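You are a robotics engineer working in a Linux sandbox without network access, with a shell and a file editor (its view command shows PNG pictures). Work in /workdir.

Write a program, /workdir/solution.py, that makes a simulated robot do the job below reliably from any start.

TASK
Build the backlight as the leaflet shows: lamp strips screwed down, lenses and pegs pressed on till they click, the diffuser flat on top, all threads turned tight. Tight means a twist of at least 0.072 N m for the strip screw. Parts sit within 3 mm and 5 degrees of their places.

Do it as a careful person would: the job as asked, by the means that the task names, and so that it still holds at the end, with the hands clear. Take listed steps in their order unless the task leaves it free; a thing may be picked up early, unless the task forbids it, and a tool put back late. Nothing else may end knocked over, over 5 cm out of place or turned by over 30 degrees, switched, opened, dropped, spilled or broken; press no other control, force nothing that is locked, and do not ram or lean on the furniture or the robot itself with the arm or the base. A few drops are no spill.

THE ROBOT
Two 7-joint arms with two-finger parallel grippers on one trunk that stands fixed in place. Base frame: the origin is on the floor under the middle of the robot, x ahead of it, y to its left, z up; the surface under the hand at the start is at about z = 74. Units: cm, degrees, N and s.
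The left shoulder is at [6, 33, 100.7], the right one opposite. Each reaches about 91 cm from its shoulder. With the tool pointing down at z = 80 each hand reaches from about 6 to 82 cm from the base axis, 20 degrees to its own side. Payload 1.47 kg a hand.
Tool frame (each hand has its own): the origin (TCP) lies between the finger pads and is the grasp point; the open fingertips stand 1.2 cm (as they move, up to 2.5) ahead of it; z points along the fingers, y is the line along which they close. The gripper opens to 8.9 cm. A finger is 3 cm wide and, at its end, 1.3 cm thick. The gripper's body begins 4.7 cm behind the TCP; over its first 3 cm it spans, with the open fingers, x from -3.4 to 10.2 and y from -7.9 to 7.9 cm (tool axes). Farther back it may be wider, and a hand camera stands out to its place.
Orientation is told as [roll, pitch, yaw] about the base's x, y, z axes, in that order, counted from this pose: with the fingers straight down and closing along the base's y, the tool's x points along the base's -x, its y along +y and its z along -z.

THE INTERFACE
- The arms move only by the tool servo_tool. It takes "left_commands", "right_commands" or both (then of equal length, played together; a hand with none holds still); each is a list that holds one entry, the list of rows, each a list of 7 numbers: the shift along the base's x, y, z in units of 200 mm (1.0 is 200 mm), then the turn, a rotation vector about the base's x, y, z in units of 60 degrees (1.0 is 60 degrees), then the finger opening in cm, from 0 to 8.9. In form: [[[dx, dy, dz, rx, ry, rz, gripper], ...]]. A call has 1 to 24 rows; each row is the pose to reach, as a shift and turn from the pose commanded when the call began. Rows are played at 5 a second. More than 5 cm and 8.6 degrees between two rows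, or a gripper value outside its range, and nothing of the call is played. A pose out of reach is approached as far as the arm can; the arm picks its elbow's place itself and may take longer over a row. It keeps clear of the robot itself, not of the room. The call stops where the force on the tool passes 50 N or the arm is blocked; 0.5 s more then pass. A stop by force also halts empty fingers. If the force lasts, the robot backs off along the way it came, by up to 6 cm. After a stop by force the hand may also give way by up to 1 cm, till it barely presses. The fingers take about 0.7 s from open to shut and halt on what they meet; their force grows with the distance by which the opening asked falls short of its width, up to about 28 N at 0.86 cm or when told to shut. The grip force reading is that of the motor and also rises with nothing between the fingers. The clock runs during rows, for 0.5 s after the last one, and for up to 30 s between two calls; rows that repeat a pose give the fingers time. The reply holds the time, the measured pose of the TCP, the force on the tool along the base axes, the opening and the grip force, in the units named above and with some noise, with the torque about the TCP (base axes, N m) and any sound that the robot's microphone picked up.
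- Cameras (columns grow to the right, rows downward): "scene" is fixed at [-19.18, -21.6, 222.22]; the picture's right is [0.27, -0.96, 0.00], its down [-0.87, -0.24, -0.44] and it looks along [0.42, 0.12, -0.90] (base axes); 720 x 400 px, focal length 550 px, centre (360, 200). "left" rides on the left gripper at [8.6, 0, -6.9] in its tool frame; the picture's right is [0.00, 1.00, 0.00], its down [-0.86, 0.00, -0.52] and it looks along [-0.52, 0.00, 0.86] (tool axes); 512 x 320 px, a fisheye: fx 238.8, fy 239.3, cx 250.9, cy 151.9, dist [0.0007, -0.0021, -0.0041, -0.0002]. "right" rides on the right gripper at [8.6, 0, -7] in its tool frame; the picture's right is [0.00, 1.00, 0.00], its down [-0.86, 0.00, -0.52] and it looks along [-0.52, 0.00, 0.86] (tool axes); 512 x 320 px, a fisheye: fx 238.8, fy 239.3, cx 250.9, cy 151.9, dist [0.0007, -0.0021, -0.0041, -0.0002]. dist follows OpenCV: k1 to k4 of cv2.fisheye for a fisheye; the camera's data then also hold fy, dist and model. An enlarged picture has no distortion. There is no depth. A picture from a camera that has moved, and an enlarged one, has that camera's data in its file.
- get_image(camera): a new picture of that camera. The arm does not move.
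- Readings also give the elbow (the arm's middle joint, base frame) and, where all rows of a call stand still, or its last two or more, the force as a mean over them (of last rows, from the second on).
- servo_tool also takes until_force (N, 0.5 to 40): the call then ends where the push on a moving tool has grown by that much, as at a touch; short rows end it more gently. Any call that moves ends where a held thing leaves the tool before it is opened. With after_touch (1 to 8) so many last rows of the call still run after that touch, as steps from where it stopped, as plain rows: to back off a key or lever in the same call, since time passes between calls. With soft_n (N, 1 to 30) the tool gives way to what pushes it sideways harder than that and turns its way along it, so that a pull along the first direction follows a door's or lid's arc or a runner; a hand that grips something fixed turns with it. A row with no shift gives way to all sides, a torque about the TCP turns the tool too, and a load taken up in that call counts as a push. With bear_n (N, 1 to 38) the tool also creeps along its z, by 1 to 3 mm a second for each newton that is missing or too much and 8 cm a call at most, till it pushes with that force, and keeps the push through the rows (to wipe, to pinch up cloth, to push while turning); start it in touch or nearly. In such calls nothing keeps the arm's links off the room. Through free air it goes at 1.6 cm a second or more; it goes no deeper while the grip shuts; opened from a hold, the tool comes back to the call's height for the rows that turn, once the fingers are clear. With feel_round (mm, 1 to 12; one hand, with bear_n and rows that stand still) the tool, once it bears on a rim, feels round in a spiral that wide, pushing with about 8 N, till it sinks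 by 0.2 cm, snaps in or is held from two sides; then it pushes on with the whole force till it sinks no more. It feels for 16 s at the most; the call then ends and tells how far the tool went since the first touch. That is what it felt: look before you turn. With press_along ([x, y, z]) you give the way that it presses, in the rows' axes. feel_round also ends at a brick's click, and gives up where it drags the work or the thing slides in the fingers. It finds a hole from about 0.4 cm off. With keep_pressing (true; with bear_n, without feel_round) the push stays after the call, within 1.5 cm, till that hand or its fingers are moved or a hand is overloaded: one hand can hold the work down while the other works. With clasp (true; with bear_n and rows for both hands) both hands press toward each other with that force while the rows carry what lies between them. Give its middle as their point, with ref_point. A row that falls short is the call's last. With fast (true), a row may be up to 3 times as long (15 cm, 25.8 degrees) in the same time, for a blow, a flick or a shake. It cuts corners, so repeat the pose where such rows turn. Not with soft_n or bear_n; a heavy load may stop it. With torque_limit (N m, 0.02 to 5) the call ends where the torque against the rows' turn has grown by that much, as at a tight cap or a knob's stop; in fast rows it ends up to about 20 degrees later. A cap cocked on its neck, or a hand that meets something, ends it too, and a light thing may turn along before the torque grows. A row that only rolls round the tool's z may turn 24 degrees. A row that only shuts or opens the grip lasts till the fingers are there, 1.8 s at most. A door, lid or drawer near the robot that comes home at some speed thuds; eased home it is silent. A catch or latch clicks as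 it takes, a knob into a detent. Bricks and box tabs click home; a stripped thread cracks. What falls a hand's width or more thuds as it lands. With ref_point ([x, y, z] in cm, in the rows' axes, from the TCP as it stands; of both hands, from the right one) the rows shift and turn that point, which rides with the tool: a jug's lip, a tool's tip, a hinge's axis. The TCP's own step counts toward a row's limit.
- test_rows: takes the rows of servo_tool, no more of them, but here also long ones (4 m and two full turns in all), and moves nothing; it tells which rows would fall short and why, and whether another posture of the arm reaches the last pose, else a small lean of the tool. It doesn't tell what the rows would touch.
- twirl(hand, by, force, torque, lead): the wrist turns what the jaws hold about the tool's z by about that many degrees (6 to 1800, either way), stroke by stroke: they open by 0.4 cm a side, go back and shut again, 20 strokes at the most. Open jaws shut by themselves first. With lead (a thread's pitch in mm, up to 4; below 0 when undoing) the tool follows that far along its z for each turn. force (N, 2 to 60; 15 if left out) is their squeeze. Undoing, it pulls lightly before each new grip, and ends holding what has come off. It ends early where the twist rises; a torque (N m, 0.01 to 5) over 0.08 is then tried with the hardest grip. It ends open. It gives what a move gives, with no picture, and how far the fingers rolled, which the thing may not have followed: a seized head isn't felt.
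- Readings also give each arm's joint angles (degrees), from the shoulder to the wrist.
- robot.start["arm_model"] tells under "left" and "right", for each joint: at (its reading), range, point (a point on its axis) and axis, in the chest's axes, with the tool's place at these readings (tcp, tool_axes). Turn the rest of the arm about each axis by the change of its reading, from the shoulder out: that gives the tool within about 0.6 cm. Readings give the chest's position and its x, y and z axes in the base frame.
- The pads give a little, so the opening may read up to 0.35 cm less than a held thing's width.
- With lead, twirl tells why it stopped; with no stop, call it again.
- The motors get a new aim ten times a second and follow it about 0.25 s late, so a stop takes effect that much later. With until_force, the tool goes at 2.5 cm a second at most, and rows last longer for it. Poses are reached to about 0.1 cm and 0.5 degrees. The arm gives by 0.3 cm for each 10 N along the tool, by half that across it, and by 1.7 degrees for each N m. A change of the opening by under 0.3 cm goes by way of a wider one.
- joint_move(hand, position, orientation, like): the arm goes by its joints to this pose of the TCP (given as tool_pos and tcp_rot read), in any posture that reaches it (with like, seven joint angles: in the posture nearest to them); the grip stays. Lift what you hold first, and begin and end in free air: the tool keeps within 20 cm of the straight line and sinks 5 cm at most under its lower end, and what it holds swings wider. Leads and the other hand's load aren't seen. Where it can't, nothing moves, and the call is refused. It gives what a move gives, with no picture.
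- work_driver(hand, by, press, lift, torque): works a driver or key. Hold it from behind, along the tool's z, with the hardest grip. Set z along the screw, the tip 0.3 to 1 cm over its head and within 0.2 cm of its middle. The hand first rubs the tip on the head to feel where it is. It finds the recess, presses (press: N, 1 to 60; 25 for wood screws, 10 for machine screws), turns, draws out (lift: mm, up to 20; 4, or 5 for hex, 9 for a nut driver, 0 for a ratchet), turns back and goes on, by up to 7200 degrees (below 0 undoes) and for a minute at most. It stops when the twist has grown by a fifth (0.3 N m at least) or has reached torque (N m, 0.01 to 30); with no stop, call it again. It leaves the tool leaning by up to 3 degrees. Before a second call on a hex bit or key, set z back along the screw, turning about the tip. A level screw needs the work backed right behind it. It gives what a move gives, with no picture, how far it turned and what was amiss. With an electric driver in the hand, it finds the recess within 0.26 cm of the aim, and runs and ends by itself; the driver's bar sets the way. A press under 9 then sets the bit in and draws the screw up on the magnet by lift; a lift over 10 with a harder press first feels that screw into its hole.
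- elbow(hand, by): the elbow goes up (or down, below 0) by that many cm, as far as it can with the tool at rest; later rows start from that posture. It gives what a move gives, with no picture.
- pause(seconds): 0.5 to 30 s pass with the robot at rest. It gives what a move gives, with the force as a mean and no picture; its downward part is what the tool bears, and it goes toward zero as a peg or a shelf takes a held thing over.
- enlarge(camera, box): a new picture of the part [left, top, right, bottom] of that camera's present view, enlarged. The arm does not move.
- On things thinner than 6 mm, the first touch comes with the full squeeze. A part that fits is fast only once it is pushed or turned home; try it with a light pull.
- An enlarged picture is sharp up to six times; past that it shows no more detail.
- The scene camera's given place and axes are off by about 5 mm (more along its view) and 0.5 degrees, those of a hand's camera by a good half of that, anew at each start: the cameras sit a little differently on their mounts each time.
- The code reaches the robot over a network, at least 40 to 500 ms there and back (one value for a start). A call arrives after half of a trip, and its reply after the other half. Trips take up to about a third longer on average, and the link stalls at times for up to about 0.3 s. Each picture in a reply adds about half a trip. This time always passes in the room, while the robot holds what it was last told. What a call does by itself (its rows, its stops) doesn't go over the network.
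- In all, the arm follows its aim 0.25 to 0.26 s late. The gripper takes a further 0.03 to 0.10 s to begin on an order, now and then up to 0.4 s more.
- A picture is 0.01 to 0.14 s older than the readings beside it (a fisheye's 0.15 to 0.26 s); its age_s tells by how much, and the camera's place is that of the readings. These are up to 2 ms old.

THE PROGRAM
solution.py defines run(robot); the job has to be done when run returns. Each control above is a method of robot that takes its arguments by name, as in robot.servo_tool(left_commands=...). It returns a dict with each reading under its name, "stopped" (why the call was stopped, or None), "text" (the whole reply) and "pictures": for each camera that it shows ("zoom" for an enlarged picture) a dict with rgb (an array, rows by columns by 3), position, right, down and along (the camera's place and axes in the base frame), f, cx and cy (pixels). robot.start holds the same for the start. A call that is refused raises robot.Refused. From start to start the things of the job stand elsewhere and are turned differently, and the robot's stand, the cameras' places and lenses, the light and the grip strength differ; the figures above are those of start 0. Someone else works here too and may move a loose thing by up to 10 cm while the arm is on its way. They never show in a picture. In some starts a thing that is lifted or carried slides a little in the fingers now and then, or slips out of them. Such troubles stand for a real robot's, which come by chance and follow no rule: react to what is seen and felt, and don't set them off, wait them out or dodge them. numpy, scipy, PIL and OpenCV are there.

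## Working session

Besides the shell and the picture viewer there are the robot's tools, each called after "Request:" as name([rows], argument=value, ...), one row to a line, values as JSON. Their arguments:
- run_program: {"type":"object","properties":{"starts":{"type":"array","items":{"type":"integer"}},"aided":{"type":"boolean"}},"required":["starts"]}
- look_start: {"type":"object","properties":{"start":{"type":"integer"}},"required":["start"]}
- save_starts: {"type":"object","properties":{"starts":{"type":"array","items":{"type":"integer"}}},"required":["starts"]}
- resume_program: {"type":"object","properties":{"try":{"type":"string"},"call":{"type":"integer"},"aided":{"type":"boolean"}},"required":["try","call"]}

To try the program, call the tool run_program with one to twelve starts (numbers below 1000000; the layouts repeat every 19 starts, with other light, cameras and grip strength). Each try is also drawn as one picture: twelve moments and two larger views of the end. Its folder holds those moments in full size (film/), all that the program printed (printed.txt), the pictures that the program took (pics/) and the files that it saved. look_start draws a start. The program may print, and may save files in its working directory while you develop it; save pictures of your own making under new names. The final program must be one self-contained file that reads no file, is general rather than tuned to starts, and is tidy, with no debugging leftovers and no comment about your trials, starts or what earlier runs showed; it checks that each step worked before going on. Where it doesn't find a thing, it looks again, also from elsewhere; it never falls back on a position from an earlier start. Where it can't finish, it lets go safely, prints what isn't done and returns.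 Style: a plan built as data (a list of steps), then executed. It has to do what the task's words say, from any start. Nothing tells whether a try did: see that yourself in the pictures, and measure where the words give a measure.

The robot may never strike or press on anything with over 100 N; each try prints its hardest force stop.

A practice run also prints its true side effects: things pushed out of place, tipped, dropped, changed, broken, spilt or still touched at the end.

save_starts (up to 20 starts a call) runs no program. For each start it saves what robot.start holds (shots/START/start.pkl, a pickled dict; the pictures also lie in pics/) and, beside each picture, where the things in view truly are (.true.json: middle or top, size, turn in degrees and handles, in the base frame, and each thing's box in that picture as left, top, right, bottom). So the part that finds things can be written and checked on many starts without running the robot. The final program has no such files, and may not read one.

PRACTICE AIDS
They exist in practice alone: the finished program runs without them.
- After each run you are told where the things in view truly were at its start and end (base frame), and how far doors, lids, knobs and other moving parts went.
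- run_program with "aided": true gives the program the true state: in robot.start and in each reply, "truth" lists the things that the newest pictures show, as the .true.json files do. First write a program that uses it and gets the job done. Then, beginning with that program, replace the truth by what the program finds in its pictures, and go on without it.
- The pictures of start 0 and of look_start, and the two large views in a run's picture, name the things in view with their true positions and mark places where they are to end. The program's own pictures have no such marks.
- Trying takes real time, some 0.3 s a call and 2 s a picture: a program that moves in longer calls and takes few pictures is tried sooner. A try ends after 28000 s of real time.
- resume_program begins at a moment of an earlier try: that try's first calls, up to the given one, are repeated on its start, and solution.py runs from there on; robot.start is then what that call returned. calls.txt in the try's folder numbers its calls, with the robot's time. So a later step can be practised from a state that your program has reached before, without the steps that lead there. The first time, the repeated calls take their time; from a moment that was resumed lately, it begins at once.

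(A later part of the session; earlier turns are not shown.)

```bash
cd /workdir && cat src/final/e_take.py
```

```text
# ---------------------------------------------------------------- taking a small part

HOVER = 3.5  # how far the hand stands back to look at what it will take or where that goes
PLAY = 0.8  # by how much the fingers open wider than the thing between them
BAY = (-8.5, 0, 0)  # a free piece of the pan's floor that both hands reach
TUMBLE_LEAN = -70
TUMBLE_HOLD = 11, -0.65, 0.2, 0  #D
STEM_WIDTH = 0.5
STEM_GAP = 0.45  # fingers come down round a stem this far from the body, then slide up to it


@dataclass
class Grasp:
    purpose: str  # "fit", "move", "tumble" or "hand over"
    tool: Frame
    width: float
    play: float
    lean: float
    cost: float

    def resemblance(self, blocked):
        """Grows with how near the fingertips come to where they were blocked."""
        tips = fingertips(self.tool, self.width)[:, None]
        misses = np.array([apart(tips, other).min(axis=1).mean() for other in blocked])
        return np.sum(0.5 * (self.lean == 0) + 3 * np.exp(-3 * misses))


def leaning(yaw, lean):
    """The axes of a tool whose back leans toward its camera, which is on the side toward `yaw`."""
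    return turn(Z * yaw) @ turn(Y * lean) @ FLIP


def pinching(frame, yaw, lean, offset, bite):
    """The tool with the frame's origin `offset` from the pads' middle and `bite` behind their ends."""
    up = frame.axes[:, 2]
    side = unit(np.cross(up, heading(yaw)))
    axes = np.c_[np.cross(side, up), side, up] @ leaning(0, lean)
    return Frame(frame.at, axes) @ Frame([-offset, 0, bite - tip_length(2)])


def back(tool, distance):
    return tool @ Frame(Z * -distance)


def fingertips(tool, width):
    """The four corners of the pads' ends, round a thing of this width."""
    return tool([[x, y, tip_length(2)] for x in span(FINGER_HALF_WIDTH) for y in span(width / 2)])


def crowding(tool, width, play, obstacles):
    """Grows as the hand comes near the obstacles, or into them."""
    points = tool(hand_points(width, play))
    gap = min((block.gap(points).min() for block in obstacles), default=1)
    return np.interp(gap, [-3, -0.3, 0, 0.1, 0.25, 0.6], [30, 10, 3.5, 1.4, 0.3, 0])


def grasps_of(part, frame):
    """The ways to take the part as it lies.

    Upright, it can be fitted at once unless the hand has to lean to get at it. A lying peg or screw
    is taken by its stem and handed over; whatever else is not upright is tumbled. Any part may also
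    just be moved to the bay.
    """
    top, level, width = bearing(frame.axes[:, 2]), Frame(frame.at), 2 * part.radius
    floor, grasps = frame.at[2] - part.depth(frame), []

    def add(purpose, cost, frame, yaws, holds, width):
        for yaw, (lean, offset, bite, drawback) in product(yaws, holds):
            tool = pinching(frame, yaw, lean, offset, bite)
            scrape = max(0, floor + 0.1 - fingertips(tool, width)[:, 2].min())
            total = cost + drawback + 0.3 * abs(offset) - lean / 100 + 3 * scrape
            grasps.extend(Grasp(purpose, tool.moved(Z * scrape), width, play, lean, total + narrow)
                          for play, narrow in ((PLAY, 0), (PLAY / 2, 0.4)))

    bite = part.bite if is_standing(frame) else 0.32
    straight = [(0, offset, bite, 0) for offset in np.linspace(-1.2, 1.2, 9)]
    by_corner = [(lean, bite + inset - FINGER_HALF_WIDTH, bite + deeper, 0.6 - 3 * min(inset, deeper))
                 for lean in (-30, -38, -46) for inset, deeper in product((0, 0.1, 0.2), repeat=2)]
    yaws = range(0, 360, 10) if is_standing(frame) else (top, top + 180)
    if is_upright(frame):
        add("fit", 0, frame, yaws, straight, width)
        add("move", 0.4, frame, yaws, by_corner, width)
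        return grasps
    add("move", 1.5, level, yaws, straight + by_corner, width)
    if not is_standing(frame):
        middle = Frame(frame(Z * (part.h[0] + part.h[-1]) / 2))
        add("move", 2.5, middle, (top + 90, top - 90), straight + by_corner, np.ptp(part.h))
    if part is LENS or is_standing(frame):
        hold = TUMBLE_HOLD if part is LENS and is_standing(frame) else (0, -1.2, 0.35, 0)
        add("tumble", -0.5, level, yaws if is_standing(frame) else [top], [hold], width)
    else:
        offset = -(FINGER_HALF_WIDTH + STEM_GAP + part.half_body)
        add("hand over", -0.5, level, [top + 180], [(0, offset, 0.32, 0)], STEM_WIDTH)
    return grasps


class Picker(Bench):
    """Gets small parts into a hand, upright, wherever and however they lie."""

    def examine(self, arm, sighting):
        """Looks at the part from straight above and notes how it lies; no view if it is gone."""
        part, at = sighting.shape, sighting.frame.at
        self.use(arm).peer(at, 24)
        view = arm.zoom(at, 9)
        found = identify(view, part, np.r_[at[:2], self.ground(at)])
        if found and not self.is_fitted(part, found.at):
            sighting.frame = found
            return view
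        self.give_up(sighting)
        if sighting.likeness > SURE:
            self.scan(at, ANY_POSTURE)
        return None

    def on_ground(self, view, part, frame):
        """A part that seems to rest on a known surface is as high as that says."""
        height = self.ground(frame.at) + part.depth(frame)
        if abs(height - frame.at[2]) > 0.3:
            return frame
        return Frame(view.cast(view.project(frame.at), height), frame.axes)

    def effort(self, arm, grasp, goal):
        """What speaks against this arm for the grasp."""
        stretch = max(0, -arm.margin(back(grasp.tool, 20).at)) / 2
        swing = abs(wrap(grasp.tool.yaw, arm.outward(grasp.tool.at)) - arm.pose[5]) / 900
        detour = grasp.purpose == "fit" and not self.serves(arm, goal)
        return stretch + swing + 0.9 * detour + 0.5 * (arm is not self.active)

    def serves(self, arm, goal):
        return arm.margin(goal) > 0 or arm.margin(goal) > self.other(arm).margin(goal)

    def choose_grasp(self, sighting, goal):
        """The cheapest arm and grasp within reach; crowding is reckoned only as far as needed."""
        part, frame = sighting.shape, sighting.frame
        obstacles = self.obstacles(frame.at, frame.at[2] - part.depth(frame))
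        arms = {"hand over": [self.left], "tumble": [self.right]}
        ways = [(arm, grasp) for grasp in grasps_of(part, frame)
                for arm in arms.get(grasp.purpose, self.arms)
                if arm.can_face(grasp.tool) and arm.margin(frame.at) > -12]
        queue = [(way[1].cost + self.effort(*way, goal), False, i) for i, way in enumerate(ways)]
        heapify(queue)
        refused = set()
        while queue:
            cost, complete, i = heappop(queue)
            arm, grasp = ways[i]
            posture = arm, grasp.lean, round(grasp.tool.yaw)
            if not complete:
                cost += crowding(grasp.tool, grasp.width, grasp.play, obstacles)
                heappush(queue, (cost + grasp.resemblance(sighting.blocked), True, i))
            elif posture not in refused:
                if arm.reaches(back(grasp.tool, HOVER), grasp.tool):
                    grasp.crowd = crowding(grasp.tool, grasp.width, grasp.play, obstacles)  #D
                    log("   grasp", arm.side, grasp.purpose, "yaw", grasp.tool.yaw, "lean", grasp.lean, "at", grasp.tool.local(frame.at), "play", grasp.play, "cost", cost, "crowd", grasp.crowd, "refused", len(refused))  #D
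                    return arm, grasp
                refused.add(posture)
        self.give_up(sighting)
        raise Mishap("the hand cannot get at it")

    def reach_in(self, arm, tool):
        """From hovering to the grasp; tells by how much something kept the fingers from it."""
        if not arm.move(back(tool, 1.5), step=1.0, until_force=4):
            arm.settle(back(tool, 1.5), within=0.07)
            if not arm.move(tool, step=0.3, until_force=3):
                arm.settle(tool, within=0.07)
        return arm.tool.local(tool.at)[2]

    def pick(self, sighting, goal):
        """Takes the part up, by another grasp if the fingers meet something; gives that grasp."""
        part, at = sighting.shape, sighting.frame.at
        arm, view = self.arm_for(at, goal), None
        arm = arm if arm.margin(at) > 0 else self.arm_for(at)
        for _ in range(8):
            if view is None or arm is not self.active:
                view = self.examine(arm, sighting)
            if view is None:
                return None
            seen, (arm, grasp) = sighting.frame, self.choose_grasp(sighting, goal)
            if arm is not self.active:
                continue
            arm.travel(back(grasp.tool, HOVER), self.clear_height, grasp.width + grasp.play)
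            views = [view, arm.zoom(seen.at, 6.5)]
            near = sight(views[1], part, seen, 3, 0.25)
            middle = crossing(views, [seen.at, near.at]) if near else None
            if near is None or apart(middle, seen.at) > 0.35:
                view = None
                continue
            frame = fit_part(views, part, Frame(middle, seen.axes))
            frame = sighting.frame = self.on_ground(views[1], part, frame)
            note("hover", views, part, frame, seen)  #D
            if frame.axes[:, 2] @ seen.axes[:, 2] < np.cos(np.radians(7)):
                continue
            tool = grasp.tool.moved(frame.at - seen.at)
            if self.reach_in(arm, tool) < 0.13:
                self.forget(sighting)
                if grasp.purpose == "hand over":
                    arm.set_grip(STEM_WIDTH + 0.4)
                    arm.settle(tool @ Frame(X * -STEM_GAP), within=0.07)
                arm.grasp(part, frame, grasp.width)
                arm.lean = TUMBLE_LEAN if grasp.purpose == "tumble" else grasp.lean
                arm.lift()
                return grasp
            log("   blocked", arm.tool.local(tool.at), fingertips(arm.tool, grasp.width)[:, 2].min())  #D
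            sighting.blocked.append(fingertips(tool, grasp.width))
            arm.move(back(tool, HOVER), step=1.5)
        self.give_up(sighting)
        raise Mishap("the fingers could not get round it")

    def set_down(self, arm):
        """Puts the held part down in the bay; a lying one so that either hand can take it."""
        part, bay = arm.load, self.pan(BAY)

        def awkwardness(yaw):
            top = leaning(yaw, arm.lean) @ arm.held.axes[:, 2]
            if arm.lean == TUMBLE_LEAN:
                return abs(wrap(yaw - self.pan.yaw - 180))
            return abs(wrap(bearing(top) - 70)) if abs(top[2]) < 0.7 else abs(yaw - arm.outward(bay))

        axes = leaning(min(arm.outward(bay) + np.arange(-135, 136, 5), key=awkwardness), arm.lean)
        arm.carry(Frame(bay + Z * 3.5 - axes @ arm.held.at, axes), self.clear_height)
        arm.shift(Z * -1.8, step=1.0, until_force=3) or arm.shift(Z * -2, step=0.12, until_force=2)
        self.sightings.append(Sighting(part, arm.tool @ arm.held, 1.0))
        arm.release(arm.opening + PLAY)
        arm.move(back(arm.tool, 4), step=1.5)

    def take_over(self, taker, tool, frame, width):
        """The taker, which hovers at `tool`, grips what the other hand holds; that one lets go."""
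        giver = self.other(taker)
        check(self.reach_in(taker, tool) < 0.2, "the hands met")
        taker.grasp(giver.load, frame, width)
        taker.lean = 0
        giver.release(giver.opening + 1.5)
        giver.move(back(giver.tool, 8), step=2)
        return self.use(taker)

    def hand_over(self):
        """The left hand holds a part by its stem; the right one takes it by its body."""
        giver, taker, part = self.left, self.right, self.left.load
        axes = leaning(90, 45)
        giver.carry(Frame([40, 0, self.table + 13] - axes @ giver.held.at, axes), self.table + 13)
        frame = giver.tool @ giver.held
        tool = pinching(frame, -90, 0, 0, part.bite)
        self.active = None
        taker.travel(back(tool, 9), 0, 2 * part.radius + PLAY)
        taker.move(back(tool, HOVER), step=2)
        near = sight(taker.zoom(frame.at, 6), part, frame, 1.6, 0.25)
        check(near, "it has slid in the fingers")
        shift = tool.axes[:, 1] * ((near.at - frame.at) @ tool.axes[:, 1])
        return self.take_over(taker, tool.moved(shift), frame.moved(shift), 2 * part.radius)

    def fetch(self, part, goal):
        """Gets one such part, upright, into a hand that reaches the goal; gives that arm.

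        Gives None if a part is found to sit fast at the goal already.
        """
        for _ in range(12):
            sighting = self.next_sighting(part)
            try:
                grasp = self.pick(sighting, goal)
            except Stuck:
                check(apart(sighting.frame.at, goal) < 0.4, "it does not come loose")
                self.active.shift(Z * 4)
                return None
            if grasp and grasp.purpose == "hand over":
                return self.hand_over()
            if grasp and grasp.purpose == "fit" and self.serves(self.active, goal):
                return self.active
            if grasp:
                self.set_down(self.active)
        raise Mishap("none could be taken upright")
```

```bash
cd /workdir && cat src/final/f_steps.py src/final/g_run.py src/final/z_dev.py
```

```text
# ---------------------------------------------------------------- the steps

TIGHT = 0.12  # N m
EDGE = Frame([-DIFFUSER_HALF[0], -5.5, -DIFFUSER_THICKNESS])  # where the diffuser is held
HOOK_SLOPE, SLIDE_SLOPE = 31, 50  # of the finger as it goes under the plate, and as it slips out
GRIP_SLOPE = 13  # of the plate as the hand shuts; on a steeper one it would creep off the pad
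SET_SLOPE = 22  # of the plate as it is set down; this keeps the wrist high over the table


def from_above(spots):
    """The tools, either way round, whose fingertips are at these frames."""
    return [spot @ Frame(Z * tip_length(2), turn(Z * side) @ FLIP)
            for spot in spots for side in (0, 180)]


SIDE_HOLDS = from_above([Frame(Z * -0.7)])  # of the screwdriver; the first one faces its tip
END_HOLD = Frame(X * (-3.2 - tip_length(2)), np.c_[-Y, -Z, X])


def under(plate, slope, opening, depth=2.5):
    """The tool whose lower pad is under the plate's near edge, dipping by `slope` against it."""
    pad = plate @ EDGE @ Frame(axes=turn(Y * slope) @ turn(Z * 35) @ np.c_[Y, Z, X])
    return pad @ Frame([0, opening / 2, depth - tip_length(opening)])


PINCHED = under(Frame(), 0, DIFFUSER_THICKNESS).inverse()  # the plate in the shut hand


def raised(plate, angle, pivot):
    """The plate with its near edge raised, turned about a line `pivot` beyond its middle."""
    return plate @ Frame(X * pivot, turn(Y * angle)) @ Frame(X * -pivot)


class Job(Picker):
    """The steps of the job. Each raises Mishap unless it has worked."""

    def get_ready(self):
        self.find_pan()
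        self.feel_floor()
        for arm in self.active, self.other(self.active):
            self.calibrate(arm)
        self.find_mat()

    def line_up(self, arm, hover, mark, place, size):
        """Hovers over the pan and corrects the pan's place by a mark; finds it anew if it is gone."""
        for _ in range(3):
            self.use(arm).carry(hover(), self.clear_height)
            expected = Frame(self.pan(place()))
            found = sight(arm.zoom(expected.at, size), mark, expected, 1.6, 0.45)
            if found and apart(found.at, expected.at) < 0.7:
                self.pan = self.pan.moved(found.at - expected.at)
                return
            self.find_pan()
        raise Mishap("its place in the pan was not seen")

    # Long things: the strips and the screwdriver

    def see_long(self, shape, first, goal):
        """Finds it, and tells from a closer look which end is which."""
        frame = self.locate(shape, spun(0, 360, 2), first, 2.0)
        arm = self.use(self.arm_for(frame.at, goal))
        arm.peer(frame.at, 34)
        view = arm.zoom(frame.at, 31)
        frame = sight(view, shape, frame, 3, 0.5, spun(-2, 2.1, 0.5) + spun(178, 182.1, 0.5))
        check(frame, "it is not where it was seen")
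        return view, with_slope([view], shape, frame)

    def hover_at(self, view, shape, frame, ways, width):
        """Hovers at the best of the ways (arm, hold, goal) and looks again; gives frame and hold."""
        pegs = search(view, PEG, UPRIGHT, frame.at - Z * 0.5, 14, 0.06, 0.45)
        obstacles = self.obstacles(frame.at, frame.at[2] - STRIP_TOP)
        obstacles += [PEG.block(peg) for _, peg in pegs if PEG.likeness(view, peg) > 0.45]

        def risk(way):
            arm, hold, goal = way
            tight = crowding(frame @ hold, width, PLAY, obstacles)
            tried = sum(max(0, 4 - apart(frame(hold.at), spot)) for spot in self.fumbles)
            stretch = max(0, 3 - arm.margin(frame(hold.at), goal(hold.at)))
            swing = abs(arm.pose_of(goal @ hold)[5] - arm.pose_of(frame @ hold)[5]) / 50
            lopsided = 0.02 * abs(hold.at[0])
            return tight + tried + stretch + swing + lopsided + 0.3 * (arm is not self.active)

        ways = [(arm, hold, goal) for arm, hold, goal in ways
                if arm.can_face(frame @ hold) and arm.can_face(goal @ hold)]
        check(ways, "the hand cannot turn it far enough")
        arm, hold, _ = min(ways, key=risk)
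        self.use(arm).travel(back(frame @ hold, HOVER), self.clear_height, width + 1.0)
        views = [view, arm.zoom(frame(hold.at * X), 14)]
        near = sight(views[1], shape, frame, 2, 0.45)
        check(near, "it was moved while the hand came")
        frame = Frame(crossing(views, [frame.at, near.at]), frame.axes)
        frame = refine(views, shape, frame, (X, Y, Z), [frame.axes[:, 1], Z], (3.0, 1.2))
        note("long", views, shape, frame)  #D
        return frame, hold

    def grip_long(self, shape, frame, width):
        self.fumbles.append(self.active.tool.at)
        self.active.grasp(shape, frame, width)
        self.active.lift()
        self.fumbles = []

    def hover_at_strip(self, view, strip, spots, goals):
        ways = product(self.arms, from_above(spots), goals)
        return self.hover_at(view, STRIP, strip, ways, STRIP_WIDTH)

    def bridges(self):
        """Where a strip can wait, across the pan's walls."""
        return [self.pan @ Frame([-8, 0, PAN_RIM + STRIP_TOP], axes) for axes in spun(-90, 91, 180)]

    def bridge_strip(self, arm):
        tool = min((bridge @ arm.held.inverse() for bridge in self.bridges()),
                   key=lambda tool: abs(arm.pose_of(tool)[5] - arm.pose[5]))
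        arm.carry(tool.moved(Z * 2), self.clear_height + 1)
        arm.shift(Z * -2, step=0.3, until_force=3)
        arm.release(STRIP_WIDTH + PLAY)
        arm.shift(Z * 4)

    def pick_strip(self, goal):
        """A strip that lies flat is too thin to grip; it is first propped up by its connector."""
        spots = [Frame([along, 0, -0.35]) for along in np.arange(-6, 4.6, 1.5)]
        for _ in range(2):
            view, strip = self.see_long(STRIP, self.pan([-40, 3, 0]), goal.at)
            strip, hold = self.hover_at_strip(view, strip, spots, [goal])
            arm = self.active
            if strip.at[2] > self.ground(strip.at) + 0.5 and self.reach_in(arm, strip @ hold) < 0.1:
                self.grip_long(STRIP, strip, STRIP_WIDTH)
                return arm
            arm.shift(Z * 3)
            strip, hold = self.hover_at_strip(view, strip, [CONNECTOR], self.bridges())
            check(self.reach_in(self.active, strip @ hold) < 0.3, "the fingers met something")
            self.grip_long(STRIP, strip, CONNECTOR_WIDTH)
            self.bridge_strip(self.active)
            self.trouble = self.pan.at
        raise Mishap("the fingers met something beside the strip")

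    def lay_strip(self, lane):
        place = Frame([0, lane, STRIP_TOP])
        arm = self.pick_strip(self.pan @ place)
        self.line_up(arm, lambda: (self.pan @ place @ arm.held.inverse()).moved(Z * (HOVER + 1)),
                     HOLE, lambda: [4.5 * np.sign(arm.held.axes[0, 0]), 0, 0], 16)
        expected = arm.tool @ arm.held
        view = arm.zoom(arm.tool([5, 0, arm.held.at[2]]), 12)
        held = sight(view, STRIP, expected, 5, 0.2)
        held = held and with_slope([view], STRIP, held)
        note("held strip", [view], STRIP, held, expected)  #D
        check(held and view.match(STRIP, held) > 0.45, "the strip has slid in the fingers")
        arm.held = arm.tool.inverse() @ held
        tool = self.pan @ place @ arm.held.inverse()
        arm.move(tool.moved(Z * 1.1), step=1.5)
        arm.settle(tool.moved(Z * 1.1))
        arm.shift(Z * -1.3, step=0.2, until_force=3)
        log("   strip height", arm.tool.at - tool.at)  #D
        arm.release(STRIP_WIDTH + PLAY)
        arm.shift(Z * 4)
        view = self.find_pan()
        strip = sight(view, STRIP, self.pan @ place, 1.5, 0.5, spun(-1.5, 1.6, 0.5))
        check(strip, "the strip is not in its place")
        ends = [[x, 0, 0] for x in PINS]
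        log("   strip ends", apart(strip(ends), (self.pan @ place)(ends)))  #D
        check(apart(strip(ends), (self.pan @ place)(ends)).max() < 0.17, "the strip is off its pins")
        self.book(STRIP, place.at)

    # Lenses, pegs and screws

    def bring_over(self, arm, place, yaw, aside=(0, 0, 0)):
        """Lowers the held part onto its place till it touches; gives the tool with the part home."""
        part = arm.load

        def home():
            tool = downward(self.pan([*place, part.seat_z]), yaw)
            return tool.moved(-tool.axes @ arm.held.at)

        self.line_up(arm, lambda: home().moved(Z * (HOVER + 0.3)), part.mark,
                     lambda: [*place, part.mark_z], 5)
        expected = arm.tool @ arm.held
        view = arm.zoom(expected.at, 4.5)
        held = sight(view, part, expected, 1.6, 0.2)
        check(held, "it has slid in the fingers")
        note("held", [view], part, held, expected)  #D
        arm.held = arm.tool.inverse() @ held
        start = home().moved(Z * (part.mark_z - part.seat_z + part.foot + 0.3) + aside)
        arm.move(start, step=1.5, until_force=3)
        arm.settle(start, within=0.04)
        arm.clicked = False
        arm.shift(Z * (home().at[2] - start.at[2] - 0.3), step=0.15, until_force=3)
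        log("   touch", arm.tool.at - home().at)  #D
        return home()

    def press_on(self, part, place):
        goal = self.pan([*place, 0])
        arm = self.fetch(part, goal)
        if arm is None:
            return self.book(part, [*place, part.seat_z])
        yaw = min(self.pan.yaw + np.array([0, 180]), key=lambda yaw: abs(wrap(yaw - arm.outward(goal))))
        home = self.bring_over(arm, place, yaw)
        for options in dict(bear_n=8), dict(bear_n=13), dict(bear_n=14, feel_round=3):
            if not arm.clicked:
                arm.servo([arm.pose] * 6, **options)
                log("   pressed", arm.tool.at - home.at)  #D
        check(arm.clicked, "it did not click")
        self.book(part, [*place, part.seat_z])
        arm.release(2 * part.radius + PLAY)
        arm.shift(Z * 4)

    def start_screw(self, lane):
        """Turns the screw into its hole till a light pull shows that the thread has caught."""
        goal = self.pan([0, lane, 0])
        arm = self.fetch(SCREW, goal)
        if arm is None:
            return self.book(SCREW, [0, lane, SCREW.seat_z])
        for aside in 0 * X, 0 * X, *0.09 * heading(np.array([0, 120, 240])):
            self.bring_over(arm, (0, lane), arm.outward(goal) + 135, aside)
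            axis = Frame(arm.tool(arm.held.at))
            arm.move(*[axis @ Frame(axes=axes) @ axis.inverse() @ arm.tool
                       for axes in spun(-20, -281, -20)], bear_n=4)
            for _ in range(3):
                arm.shift(Z * 0.3, step=0.15, rest=3)
                log("   pull", arm.force[2], arm.tool.at)  #D
                if arm.force[2] < -2:
                    self.book(SCREW, [0, lane, SCREW.seat_z])
                    arm.shift(Z * -0.15)
                    arm.release(2 * SCREW.radius + PLAY)
                    return arm.shift(Z * 4)
        raise Mishap("its thread does not catch")

    # The screwdriver

    def see_driver(self):
        first = self.cradle or (self.mat @ CRADLE if self.mat else self.pan @ Frame(X * -24))
        view, driver = self.see_long(DRIVER, first.at, first.at)
        self.cradle = self.cradle or driver
        at_home = apart(driver.at, self.cradle.at) < 2.5
        return view, driver, at_home and abs(wrap(driver.yaw - self.cradle.yaw)) < 15

    def pick_driver(self, view, driver, arms, holds):
        ways = product(arms, holds, [self.cradle])
        driver, hold = self.hover_at(view, DRIVER, driver, ways, DRIVER_WIDTH)
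        check(self.reach_in(self.active, driver @ hold) < 0.4, "the fingers met something")
        self.grip_long(DRIVER, driver, DRIVER_WIDTH)
        return driver

    def pass_driver(self, taker, hold):
        """The hands close across each other, so that their pads set the handle straight."""
        giver = self.use(self.other(taker))
        meeting = Frame([40, 0, self.table + 18], leaning(90, 65) @ FLIP)
        giver.carry(meeting @ giver.held.inverse(), self.clear_height)
        driver = giver.tool @ giver.held
        self.active = None
        taker.travel(back(driver @ hold, 12), 0, DRIVER_WIDTH + 2.5)
        taker.move(back(driver @ hold, HOVER), step=2)
        self.take_over(taker, driver @ hold, driver, DRIVER_WIDTH)

    def lay_driver(self):
        if self.right.load is DRIVER and self.right.held.axes[2, 0] > 0.7:
            self.pass_driver(self.left, SIDE_HOLDS[0])
        arm = self.use(self.left if self.left.load is DRIVER else self.right)
        arm.carry(self.cradle.moved(Z * 2.5) @ arm.held.inverse(), self.clear_height)
        arm.shift(Z * -3, step=0.25, until_force=2.5)
        arm.release(DRIVER_WIDTH + 1.0)
        arm.shift(Z * 5)

    def put_driver_back(self):
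        """Lays it where it was taken, and fetches it there if it lies elsewhere."""
        for _ in range(3):
            if DRIVER in (self.left.load, self.right.load):
                self.lay_driver()
            view, driver, at_home = self.see_driver()
            if at_home:
                return view, driver
            self.pick_driver(view, driver, self.arms, SIDE_HOLDS)
        raise Mishap("it does not stay in its place")

    def take_driver(self):
        """The left hand takes it up from its place; the right one takes it over by its end."""
        self.cradle = self.pick_driver(*self.put_driver_back(), [self.left], SIDE_HOLDS[:1])
        self.pass_driver(self.right, END_HOLD)

    def aim_driver(self, lane):
        """Sets the tip just over the screw, by sight and by a touch on its head."""
        arm, level = self.right, SCREW.seat_z + 0.35

        def over(height):
            head = self.pan([0, lane, level + SCREW.h[-1] + height])
            tool = downward(head, arm.outward(head))
            return tool.moved(-tool.axes @ (arm.held @ DRIVER_TIP).at)

        for _ in range(3):
            self.line_up(arm, lambda: over(3), SCREW, lambda: [0, lane, level], 6)
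            expected = arm.tool @ arm.held @ DRIVER_TIP
            bit = sight(arm.zoom(expected.at + Z, 9), BIT, expected, 4, 0.4)
            check(bit, "the screwdriver has slid in the fingers")
            arm.held = arm.tool.inverse() @ bit @ DRIVER_TIP.inverse()
            arm.move(over(1), step=1, until_force=3)
            arm.settle(over(1))
            check(arm.shift(Z * -2.2, step=0.15, until_force=2), "the screw's head was not felt")
            early = arm.tool.at[2] - over(0).at[2]
            log("   aim", (arm.held @ DRIVER_TIP).at, early)  #D
            arm.held = arm.held.moved(Z * early)
            arm.shift(Z * 0.6)
            if abs(early) < 0.3:
                return
        raise Mishap("the tip does not meet the screw's head")

    def tighten(self, lane):
        if self.right.load is not DRIVER:
            self.take_driver()
        for _ in range(5):
            self.aim_driver(lane)
            tight = self.right.drive(TIGHT)
            dev_tight(self, self.right, self.pan([0, lane, 0]))  #D
            self.right.shift(Z * 3, step=1)
            if tight:
                return
        raise Mishap("it does not get tight")

    # The diffuser

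    def seat(self):
        """The diffuser's frame when it lies on the pan, with its near edge at the right."""
        return self.pan @ Frame(Z * (PAN_RIM + DIFFUSER_THICKNESS), turn(Z * 180))

    def swing_out(self):
        """Takes the right hand to where it changes between pointing down and lying flat."""
        self.right.travel(downward(self.right.shoulder + [29, -25, 0], -190), 0, OPEN)

    def pick_diffuser(self, plate):
        """Hooks a finger under the near edge, raises that a little, and shuts the hand on it."""
        arm = self.use(self.right)
        self.swing_out()
        before = under(plate @ Frame(X * -3.5), HOOK_SLOPE, OPEN)
        arm.move(before.moved(Z * 8))
        near = sight(arm.zoom(plate(X * -6), 30), DIFFUSER, plate, 3, 0.5)
        check(near and apart(near.at, plate.at) < 0.7, "it was moved while the hand came")
        hooked = under(plate.moved(Z * -0.3), HOOK_SLOPE, OPEN)
        check(not arm.move(before, hooked, step=1.5, until_force=6), "the finger met something under it")
        arm.move(*[under(raised(plate, angle, 13.5), slope - angle, OPEN)
                   for angle, slope in np.linspace((1, HOOK_SLOPE), (5, GRIP_SLOPE), 5)],
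                 step=1.2, swing=4, rest=0)
        reach = tip_length(0) - tip_length(OPEN)  # the fingers get longer as they shut
        arm.servo([arm.pose_of(back(arm.tool, reach * share)) for share in (0.6, 1)], [OPEN, 0])
        arm.grasp(DIFFUSER, arm.tool @ PINCHED, DIFFUSER_THICKNESS)
        return arm

    def see_held_diffuser(self):
        """The left camera tells how the plate has sagged and slid in the right hand."""
        arm = self.right
        view = self.left.zoom(self.pan([-1, 0, PAN_RIM]), 50)
        guesses = [raised(arm.tool @ arm.held, sag, -DIFFUSER_HALF[0]) for sag in (0, 4, 8)]
        fits = [sight(view, DIFFUSER, guess, 12, 0.2, spun(-16, 16.1, 2)) for guess in guesses]
        fits = [refine([view], DIFFUSER, fit, (X, Y, Z), (X, Y, Z)) for fit in fits if fit]
        plate = max(fits, key=lambda fit: view.match(DIFFUSER, fit), default=None)
        note("held plate", [view], DIFFUSER, plate, arm.tool @ arm.held)  #D
        check(plate and view.match(DIFFUSER, plate) > 0.5, "it is not seen in the hand")
        arm.held = arm.tool.inverse() @ plate
        return plate

    def lower_diffuser(self):
        """With the far edge on the pan: opens the hand, lowers the near edge and slips out."""
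        arm, seat = self.right, self.seat()
        plate, hinge = arm.tool @ PINCHED, seat @ Frame(X * DIFFUSER_HALF[0])
        grips = np.linspace(DIFFUSER_THICKNESS, OPEN, 14).tolist()
        arm.load, arm.grip = None, OPEN
        arm.servo([arm.pose_of(under(plate, 0, grip)) for grip in grips[1:] + [OPEN]], grips)
        fall = np.degrees(np.arcsin(seat.local((plate @ EDGE).at)[2] / (2 * DIFFUSER_HALF[0]))) - 5
        arm.move(*[under(hinge @ Frame(axes=turn(Y * -angle)) @ hinge.inverse() @ plate, slope, OPEN)
                   for angle, slope in np.linspace((0, 0), (fall, fall + SLIDE_SLOPE - plate.tilt), 9)],
                 step=1.2, swing=5)
        away = -seat.axes[:, 0]
        arm.shift(2.6 * away - Z, step=0.5, until_force=5)
        arm.shift(2 * away + Z, step=1)
        arm.shift(Z * 10)
        self.swing_out()
        arm.park()

    def lay_diffuser(self):
        plate = self.locate(DIFFUSER, spun(-45, 135, 2), self.pan([33, 2, 0]), 3.2)
        arm = self.pick_diffuser(plate)
        self.active = self.left
        self.find_pan()
        self.left.peer(self.pan([-8, 0, PAN_RIM]), 40)
        short = self.seat() @ Frame(X * -0.6)
        start = (arm.tool @ arm.held).moved(-2 * plate.axes[:, 0])
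        goal = raised(short, SET_SLOPE, DIFFUSER_HALF[0])
        swing = Rotation.from_matrix(goal.axes @ start.axes.T).as_rotvec(degrees=True)
        way = [start.moved(share * (goal.at - start.at) + Z * 8, share * swing)
               for share in np.linspace(0, 1, 10)]
        arm.move(*[frame @ arm.held.inverse() for frame in way], step=2, swing=4)
        for height in 2.0, 1.3:
            goal = raised(short, self.see_held_diffuser().tilt, DIFFUSER_HALF[0])
            arm.move(goal.moved(Z * height) @ arm.held.inverse(), step=1, swing=2)
        arm.settle(goal.moved(Z * 1.3) @ arm.held.inverse())
        arm.shift(Z * -1.6, step=0.3)
        arm.shift(short.axes[:, 0] * 0.7, step=0.1, until_force=2)
        self.lower_diffuser()

    def nudge_diffuser(self, plate, last):
        """Pushes the plate's edge in where it sticks out most, but not where it was pushed last."""
        seat, (length, width) = self.seat(), DIFFUSER_HALF
        spots = [seat @ Frame(axes=turn(Z * side)) @ Frame([out, share * (half - 5), 0])
                 for side, out, half in zip(range(0, 360, 90), (length, width) * 2, (width, length) * 2)
                 for share in (-1, 0, 1)]

        def excess(spot):
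            return spot.local(plate(seat.local(spot.at)))[0]

        spot = max((spot for spot in spots if self.arm_for(spot.at).margin(spot.at) > 0),
                   key=lambda spot: excess(spot) * (0.5 if apart(spot.at, last) < 1 else 1))
        arm = self.use(self.arm_for(spot.at))
        outside = excess(spot) + 0.8
        tool = downward(spot([outside + FINGER_HALF_WIDTH, 0, tip_length(0) - 0.05]),
                        wrap(2 * spot.yaw, 2 * arm.outward(spot.at)) / 2)
        arm.travel(back(tool, HOVER), self.clear_height, 0)
        if self.reach_in(arm, tool) < 0.3:
            arm.shift(spot.axes[:, 0] * -(outside + 0.25), step=0.15, until_force=5)
            arm.shift(spot.axes[:, 0] * 0.5)
        arm.shift(Z * 4)
        log("   nudged", seat.local(spot.at), excess(spot))  #D
        return spot.at

    def seat_diffuser(self):
        """Looks and feels whether the plate lies flat between the guides; nudges it till it does."""
        seat = self.seat()
        last = seat.at
        for _ in range(10):
            view = self.look_down(seat.at, 36).zoom(seat.at, 46)
            plate = sight(view, DIFFUSER, seat, 12, 0.5, spun(-16, 16.1, 1))
            check(plate, "it is not on the pan")
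            if apart(plate.at, seat.at) < 0.6:
                arm = self.use(self.arm_for(seat.at))
                tool = downward(seat.at + Z * tip_length(0), arm.outward(seat.at))
                arm.travel(back(tool, 2), self.clear_height, 0)
                arm.shift(Z * -2.5, step=0.15, until_force=2)
                height = arm.tool.at[2] - tool.at[2]
                log("   seat", seat.local(plate.at), plate.yaw - seat.yaw, height)  #D
                arm.shift(Z * 5)
                if abs(height) < 0.17:
                    return
            last = self.nudge_diffuser(plate, last)
        raise Mishap("it does not drop between the guides")

    def book(self, shape, place):
        self.fitted.append((shape, place))
        self.wanted[shape] -= 1

    def let_go(self):
        """Takes the hands up and puts down what they still hold."""
        for arm in self.right, self.left:
            if arm is self.active or self.active is None:
                with suppress(Mishap):
                    if arm.move(back(arm.tool, 3), step=1.0, until_force=5):
                        arm.release(min(OPEN, arm.opening + PLAY))
                        arm.move(back(arm.tool, 3), step=1.0, until_force=15)
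        for arm in self.arms:
            if arm.load is STRIP:
                self.bridge_strip(self.use(arm))
            elif arm.load is DRIVER:
                self.lay_driver()
            elif arm.load:
                self.set_down(self.use(arm))

    def recover(self):
        """After a mishap: hands free, and a fresh look round where it happened."""
        self.trouble = (self.active or self.left).tool.at
        self.let_go()
        if any(self.wanted.values()):
            self.find_pan()
        if not self.wanted[STRIP] and any(self.wanted.values()):
            self.scan(self.trouble, ANY_POSTURE)

    def withdraw(self):
        with suppress(Mishap):
            self.let_go()
        for arm in self.arms:
            with suppress(Mishap):
                arm.park()

# ---------------------------------------------------------------- the plan

ATTEMPTS = 8


def make_plan():
    """The leaflet's steps in their order: what is to be done, the step, and its arguments."""
    return [
        ("find the pan and set the cameras right", Job.get_ready, ()),
        *[("lay a lamp strip on its pins", Job.lay_strip, (lane,)) for lane in LANES],
        *[("start a screw by hand", Job.start_screw, (lane,)) for lane in LANES],
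        *[("turn a screw tight", Job.tighten, (lane,)) for lane in LANES],
        ("put the screwdriver back", Job.put_driver_back, ()),
        *[("press a lens on", Job.press_on, (LENS, (x, lane))) for x in LEDS for lane in LANES],
        *[("press a peg in", Job.press_on, (PEG, (x, 0))) for x in PEG_HOLES],
        ("lay the diffuser on top", Job.lay_diffuser, ()),
        ("seat the diffuser between the guides", Job.seat_diffuser, ()),
    ]


def carry_out(job, task, step, arguments):
    for _ in range(ATTEMPTS):
        try:
            log("==", task, arguments[-1:])  #D
            step(job, *arguments)
            return True
        except Mishap as mishap:
            print(f"{task}: {mishap}")
            log("!! MISHAP", task, mishap)  #D
        try:
            job.recover()
        except Mishap as mishap:
            print(f"while recovering: {mishap}")
            log("!! RECOVER", mishap)  #D
    return False


def run(robot):
    robot = Recorder(robot)  #D
    job, plan = Job(robot), make_plan()
    plan = dev_plan(job, plan)  #D
    while plan and carry_out(job, *plan[0]):
        plan.pop(0)
        job.trouble = None
        checkpoint(job, plan)  #D
    job.withdraw()
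    for task, _, _ in plan:
        print("Not done:", task)

# ======== dev hooks
import pickle, time, os, traceback
T0=time.time(); OUT=open('out.txt','w',buffering=1); REC=None
def _r(x):
    if isinstance(x,(np.ndarray,float,np.floating)): return np.round(np.asarray(x,float),2).tolist()
    return x
def log(*a): print(*[_r(x) for x in a],file=OUT)
class Recorder:
    def __init__(s,robot):
        global REC; REC=s
        s.r=robot; s.start=robot.start; s.Refused=robot.Refused; s.n=0; s.t=0; s.truth={}; s.last=[]; s.f=open('pics.pkl','wb'); s.k=0
    def __getattr__(s,name):
        def call(**kw):
            s.n+=1
            r=getattr(s.r,name)(**kw); s.t=r.get('time',s.t)
            for k,p in r.get('pictures',{}).items():
                if name in('enlarge','get_image'):
                    s.k+=1; p['id']=s.k; p['truth']=r.get('truth') or []
                    q=dict(p); q['rgb']=cv2.imencode('.jpg',p['rgb'],[1,97])[1]; q['side']=kw['camera']; q['fix']=FIXES.get(kw['camera'],lambda:0)()
                    pickle.dump(q,s.f); s.f.flush()
                    for t in p['truth']: s.truth[t['name'],tuple(np.round(t['centre'],0))]=t
            return r
        return call
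FIXES={}
def name_of(shape): return getattr(shape,'name',None) or [k for k,v in globals().items() if v is shape][0]
TRUE={'lens':'lamp lens','peg':'support peg','screw':'strip screw','STRIP':'lamp strip','PAN':'backlight pan','PAN_MARKS':'backlight pan','DIFFUSER':'diffuser plate'}
def note(tag,views,shape,frame,expected=None):
    n=name_of(shape); ids=[v.picture.get('id') for v in views]
    if frame is None: return log('  ',tag,n,ids,'NONE')
    with open('fits.pkl','ab') as f: pickle.dump((tag,n,ids,frame.at,frame.axes),f)
    tt=[t for t in views[-1].picture.get('truth',[]) if t['name']==TRUE.get(n) and apart(t['centre'],frame.at)<3]
    t=min(tt,key=lambda t:apart(t['centre'],frame.at)) if tt else None
    sc=[round(float(shape.likeness(v,frame) if hasattr(shape,'likeness') else v.match(shape,frame)),2) for v in views]
    log('  ',tag,n,ids,sc,frame.at,'y%.1f t%.0f'%(frame.yaw,frame.tilt),*(['d',frame.at-expected.at] if expected else []),*(['TRUE',t['centre'][:2],t['foot_top_z'],t['yaw'],t['tilt']] if t else []))
def _say(s,o):
    extra=[l for l in s.reply['text'].split('\n') if not l.startswith(('left','right','chest','time')) and 'asked' not in l]
    log('   >',s.side[0],o,s.pose,'F',np.array(s.reply[s.side+'_contact_force']),'w',s.opening,'STOP' if s.reply['stopped'] else '',*[e[:300] for e in extra])
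Arm.say=_say
def report(job):
    for shape in SCREW,LENS,PEG:
        n=name_of(shape); T=[t for t in REC.truth.values() if t['name']==TRUE[n]]
        S=sorted((s for s in job.sightings if s.shape is shape),key=lambda s:-s.likeness)
        log('  seen',n,' '.join('%.2f%s%s'%(s.likeness,'L'*int(s.frame.tilt>40),'*' if any(apart(s.frame.at,t['centre'])<1.2 for t in T) else '(%.0f,%.0f)'%tuple(s.frame.at[:2])) for s in S[:job.wanted[shape]+6]))
        log('    true',[(*t['centre'][:2],t['foot_top_z'][0],t['tilt']) for t in T])
def state(job,plan):
    if not job.mat: return {}
    f=lambda F:(F.at.tolist(),F.axes.tolist())
    return dict(left=len(plan),table=float(job.table),pan=f(job.pan),fix=[a.fix.tolist() for a in job.arms],active=(job.active or job.left).side,
      fitted=[(name_of(s),list(map(float,p))) for s,p in job.fitted],sightings=[(name_of(s.shape),f(s.frame),float(s.likeness)) for s in job.sightings],surveys=job.surveys,mat=f(job.mat),cradle=job.cradle and f(job.cradle),loads=[a.load and (name_of(a.load),f(a.held)) for a in job.arms],grips=[float(a.grip) for a in job.arms])
def checkpoint(job,plan):
    log('-- done; call',REC.n,'t',REC.t,'rt',round(time.time()-T0))
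    with open('states.txt','a') as f: f.write(repr((REC.n,state(job,plan)))+'\n')
def dev_plan(job,plan):
    for a in job.arms: FIXES[a.side]=lambda a=a:a.fix.copy()
    if 'STATE' in globals():
        S=STATE; sh=lambda n:globals()[n.upper()]; F=lambda f:Frame(f[0],np.array(f[1]))
        job.table=S['table']; job.pan=F(S['pan']); job.active=getattr(job,S['active']); job.surveys=S['surveys']
        for a,x,g in zip(job.arms,S['fix'],S['grips']): a.fix=np.array(x); a.grip=g
        job.mat=F(S['mat']); job.cradle=S['cradle'] and F(S['cradle'])
        for a,l in zip(job.arms,S['loads']):
            if l: a.load,a.held=sh(l[0]),F(l[1])
        for n,p in S['fitted']: job.book(sh(n),p)
        job.sightings=[Sighting(sh(n),F(f),l) for n,f,l in S['sightings']]
        plan=plan[len(plan)-S['left']:]
    return dev_filter(job,plan) if 'dev_filter' in globals() else plan
def dev_tight(job,arm,hole): pass
_run=run
def run(robot):
    try: _run(robot)
    except Exception: log(traceback.format_exc()); print("CRASH")
```

```bash
cd /workdir; cat build.sh resume.sh lg.sh ed.py; cat src/sel.py src/t8.py src/t5.py; cat dv.py; nproc
```

```text
#!/bin/bash
# build.sh dev [extra.py ...] | build.sh final
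cd /workdir/src/final
if [ "$1" = final ]; then cat [a-g]_*.py | grep -v '#D$' > /workdir/solution.py
else shift; cat [a-g]_*.py z_dev.py > /workdir/solution.py; for f in "$@"; do cat /workdir/$f >> /workdir/solution.py; done; fi
cd /workdir && python3 -m py_compile solution.py && python3 -m pyflakes solution.py 2>/dev/null | head; wc -l solution.py
#!/bin/bash
# resume.sh RUNDIR call [extra.py]: build with the state at that call
cd /workdir; python3 - <<P
for l in open('runs/$1/states.txt'):
    n,S=eval(l)
    if n==$2: open('tmp/state.py','w').write('STATE='+repr(S)+'\n'); print('ok')
P
./build.sh dev tmp/state.py $3
#!/bin/bash
# lg.sh RUN from to
sed -n "${2:-1},${3:-9999}p" /workdir/runs/$1/out.txt | sed -e 's/, /,/g' -e "s/'until_force'/uf/; s/'torque_limit'/tq/; s/'bear_n'/bn/; s/^   //; s/\.0\b//g" | cut -c1-${W:-190}
def sub(f,a,b,cnt=1):
    p='/workdir/src/final/'+f; s=open(p).read(); assert a in s,(f,a); open(p,'w').write(s.replace(a,b,cnt))
def between(f,a,b,new):
    p='/workdir/src/final/'+f; s=open(p).read(); i=s.index(a); j=s.index(b,i); open(p,'w').write(s[:i]+new+s[j:])
STARTS={3: [48.23, 20.4, 99.15], 8: [45.71, 20.99, 104.65], 5: [45.07, 10.56, 101.68], 17: [38.28, 8.23, 107.99], 9: [38.6, 25.53, 109.07], 2: [43.0, 17.11, 100.76], 11: [43.16, 16.72, 101.27], 13: [36.3, 14.69, 109.09], 6: [46.37, 22.94, 99.85], 14: [51.6, 9.14, 101.59], 7: [43.8, 14.94, 105.35], 0: [47.43, 46.19, 108.36], 10: [46.56, 26.21, 99.36], 18: [40.28, 22.79, 104.77], 15: [58.31, 32.33, 101.22], 12: [40.53, 22.35, 106.21], 16: [42.48, 18.36, 104.37], 4: [46.36, 33.07, 105.83], 1: [47.23, 43.34, 100.68]}
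def which(job):
    p=np.array(job.robot.start['left_tool_pos']); return min(STARTS,key=lambda k:np.linalg.norm(p-STARTS[k]))
def once(f,*a):
    def step(job):
        try: f(job,*a)
        except Mishap as m: log('X MISHAP',m)
    return ('exp',step,())
def tr(arm,at,name,r=2):
    T=arm.zoom(at,6).picture['truth']
    return [(t['centre'],t['yaw'],t['tilt'],t['foot_top_z'][0]) for t in T if name in t['name'] and apart(t['centre'],at)<r]
ATTEMPTS=3
_grasps_of=grasps_of
def flipped(part,frame): return _grasps_of(part,frame@Frame(axes=INVERTED[0]))
def dev_tight(job,arm,hole): log('X screw',tr(arm,hole,'screw'),[(t['centre'],t['yaw']) for t in arm.zoom(hole,9).picture['truth'] if 'pan' in t['name']])
def ladder(job):
    for tq in .16,.22,.3,.45:
        job.aim_driver(4.5); job.right.drive(tq); job.right.shift(Z*3,step=1); dev_tight(job,job.right,job.pan([0,4.5,0]))
def first(job):
    job.take_driver()
    for tq in .05,.08:
      for k in range(3):
        job.aim_driver(4.5); t=job.right.drive(tq); job.right.shift(Z*3,step=1); dev_tight(job,job.right,job.pan([0,4.5,0]))
        if t: break
def cycle(job,part,flip):
    global grasps_of
    grasps_of=flipped if flip else _grasps_of
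    log('X cycle',flip,TUMBLE_HOLD,TUMBLE_LEAN)
    try:
        for k in range(5):
            g=job.pick(job.next_sighting(part),job.pan.at)
            if not g: continue
            job.set_down(job.active); log('X put',g.purpose,tr(job.active,job.pan(BAY),part.name,5))
            if g.purpose=='fit' or part is SCREW: break
    finally: grasps_of=_grasps_of
def setv(job,h,l):
    global TUMBLE_HOLD,TUMBLE_LEAN
    TUMBLE_HOLD,TUMBLE_LEAN=h,l
def dev_filter(job,plan):
    k=which(job)
    if k in (1,6):
        job.wanted.update({STRIP:0,SCREW:0,PEG:0,LENS:1})
        V=[((11,-.65,.2,0),-70),((14,-.5,.14,0),-72)] if k==1 else [((11,-.65,.2,0),-70),((8,-.9,.2,0),-73)]
        return [plan[0]]+[s for v in V for s in (once(setv,*v),once(cycle,LENS,1),once(cycle,LENS,0))]
    job.wanted.update({STRIP:1,SCREW:1,PEG:0,LENS:0})
    if k in (15,18): return [plan[0],plan[1],once(cycle,SCREW,1),plan[3]]
    if k in (16,10): return [plan[0],plan[1],plan[3],once(first),plan[5],once(ladder),plan[7]]
    return [plan[0],plan[1],plan[3],plan[5],plan[7]]
def truth_of(arm,word,at):
    T=[t for t in arm.zoom(at,5).picture['truth'] if word in t['name']]
    return [(t['centre'],t['yaw'],t['tilt'],t['foot_top_z']) for t in T if apart(t['centre'],at)<3]
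def dev_tight(job,arm,hole):
    if which(job) not in (7,8): return
    log('TIGHT',truth_of(arm,'screw',hole))
    first=arm.outward(hole)+60
    arm.follow([np.r_[arm.pose[:5],first]],swing=23); arm.settle(downward(hole+Z*(tip_length(1)+0.1),first))
    arm.set_grip(0); M=[]
    for k in range(8):
        arm.follow([np.r_[hole[:2],arm.pose[2:5],first-(0,3,6,10,15,30,60,90)[k]]],rest=3)
        M.append(arm.reply[arm.side+'_moment'][2])
    log('TIGHT M',M,'grip',arm.reply[arm.side+'_grip_force'],np.array(arm.reply[arm.side+'_contact_force']))
    arm.set_grip(1.7); log('TIGHT',truth_of(arm,'screw',hole))
    if job.wanted[SCREW]==0:
        r=arm.robot.twirl(hand=arm.side,by=60,force=28,torque=0.12,lead=0.8); arm.read(r); log('TIGHT',r['text'][:400].replace('\n','|'))
        log('TIGHT',truth_of(arm,'screw',hole))
ATTEMPTS=4
import sys,pickle,glob,time,os; sys.path.insert(0,'/workdir')
for _f in sorted(glob.glob('/workdir/src/final/[a-f]_*.py')): exec(compile(open(_f).read(),_f,'exec'))
from mont import mont
def log(*a): pass
def note(*a): pass
def bgr(view,g=0.6): return np.ascontiguousarray((255*(view.rgb/255)**g).astype(np.uint8)[...,::-1])
def draw(view,shape,frame,im=None,col=(0,0,255),g=0.6):
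    im=bgr(view,g) if im is None else im
    P,_=shape.edges(frame.local(view.camera.at))
    for u,v in view.project(frame(P)):
        if abs(u)<2000 and abs(v)<2000: cv2.circle(im,(int(u*16),int(v*16)),18,col,-1,cv2.LINE_AA,4)
    return im
def loadall(f):
    out=[]
    if not os.path.exists(f): return out
    with open(f,'rb') as h:
        while True:
            try: out.append(pickle.load(h))
            except Exception: return out
def rundir(run): return glob.glob(f'/workdir/runs/{run}')[0] if '_' in run else run
class Pics:
    def __init__(s,run): s.d={p['id']:p for p in loadall(rundir(run)+'/pics.pkl')}; s.fits=loadall(rundir(run)+'/fits.pkl')
    def __getitem__(s,i):
        p=dict(s.d[i]); p['rgb']=cv2.imdecode(p['rgb'],1); return View(p,p['fix'] if np.ndim(p['fix']) else np.zeros(6))
def shape_of(n): return Drawing(circles=[(*h,.25) for h in PAN_HOLES]) if n=='PAN_MARKS' else globals()[n.upper()]
2
```

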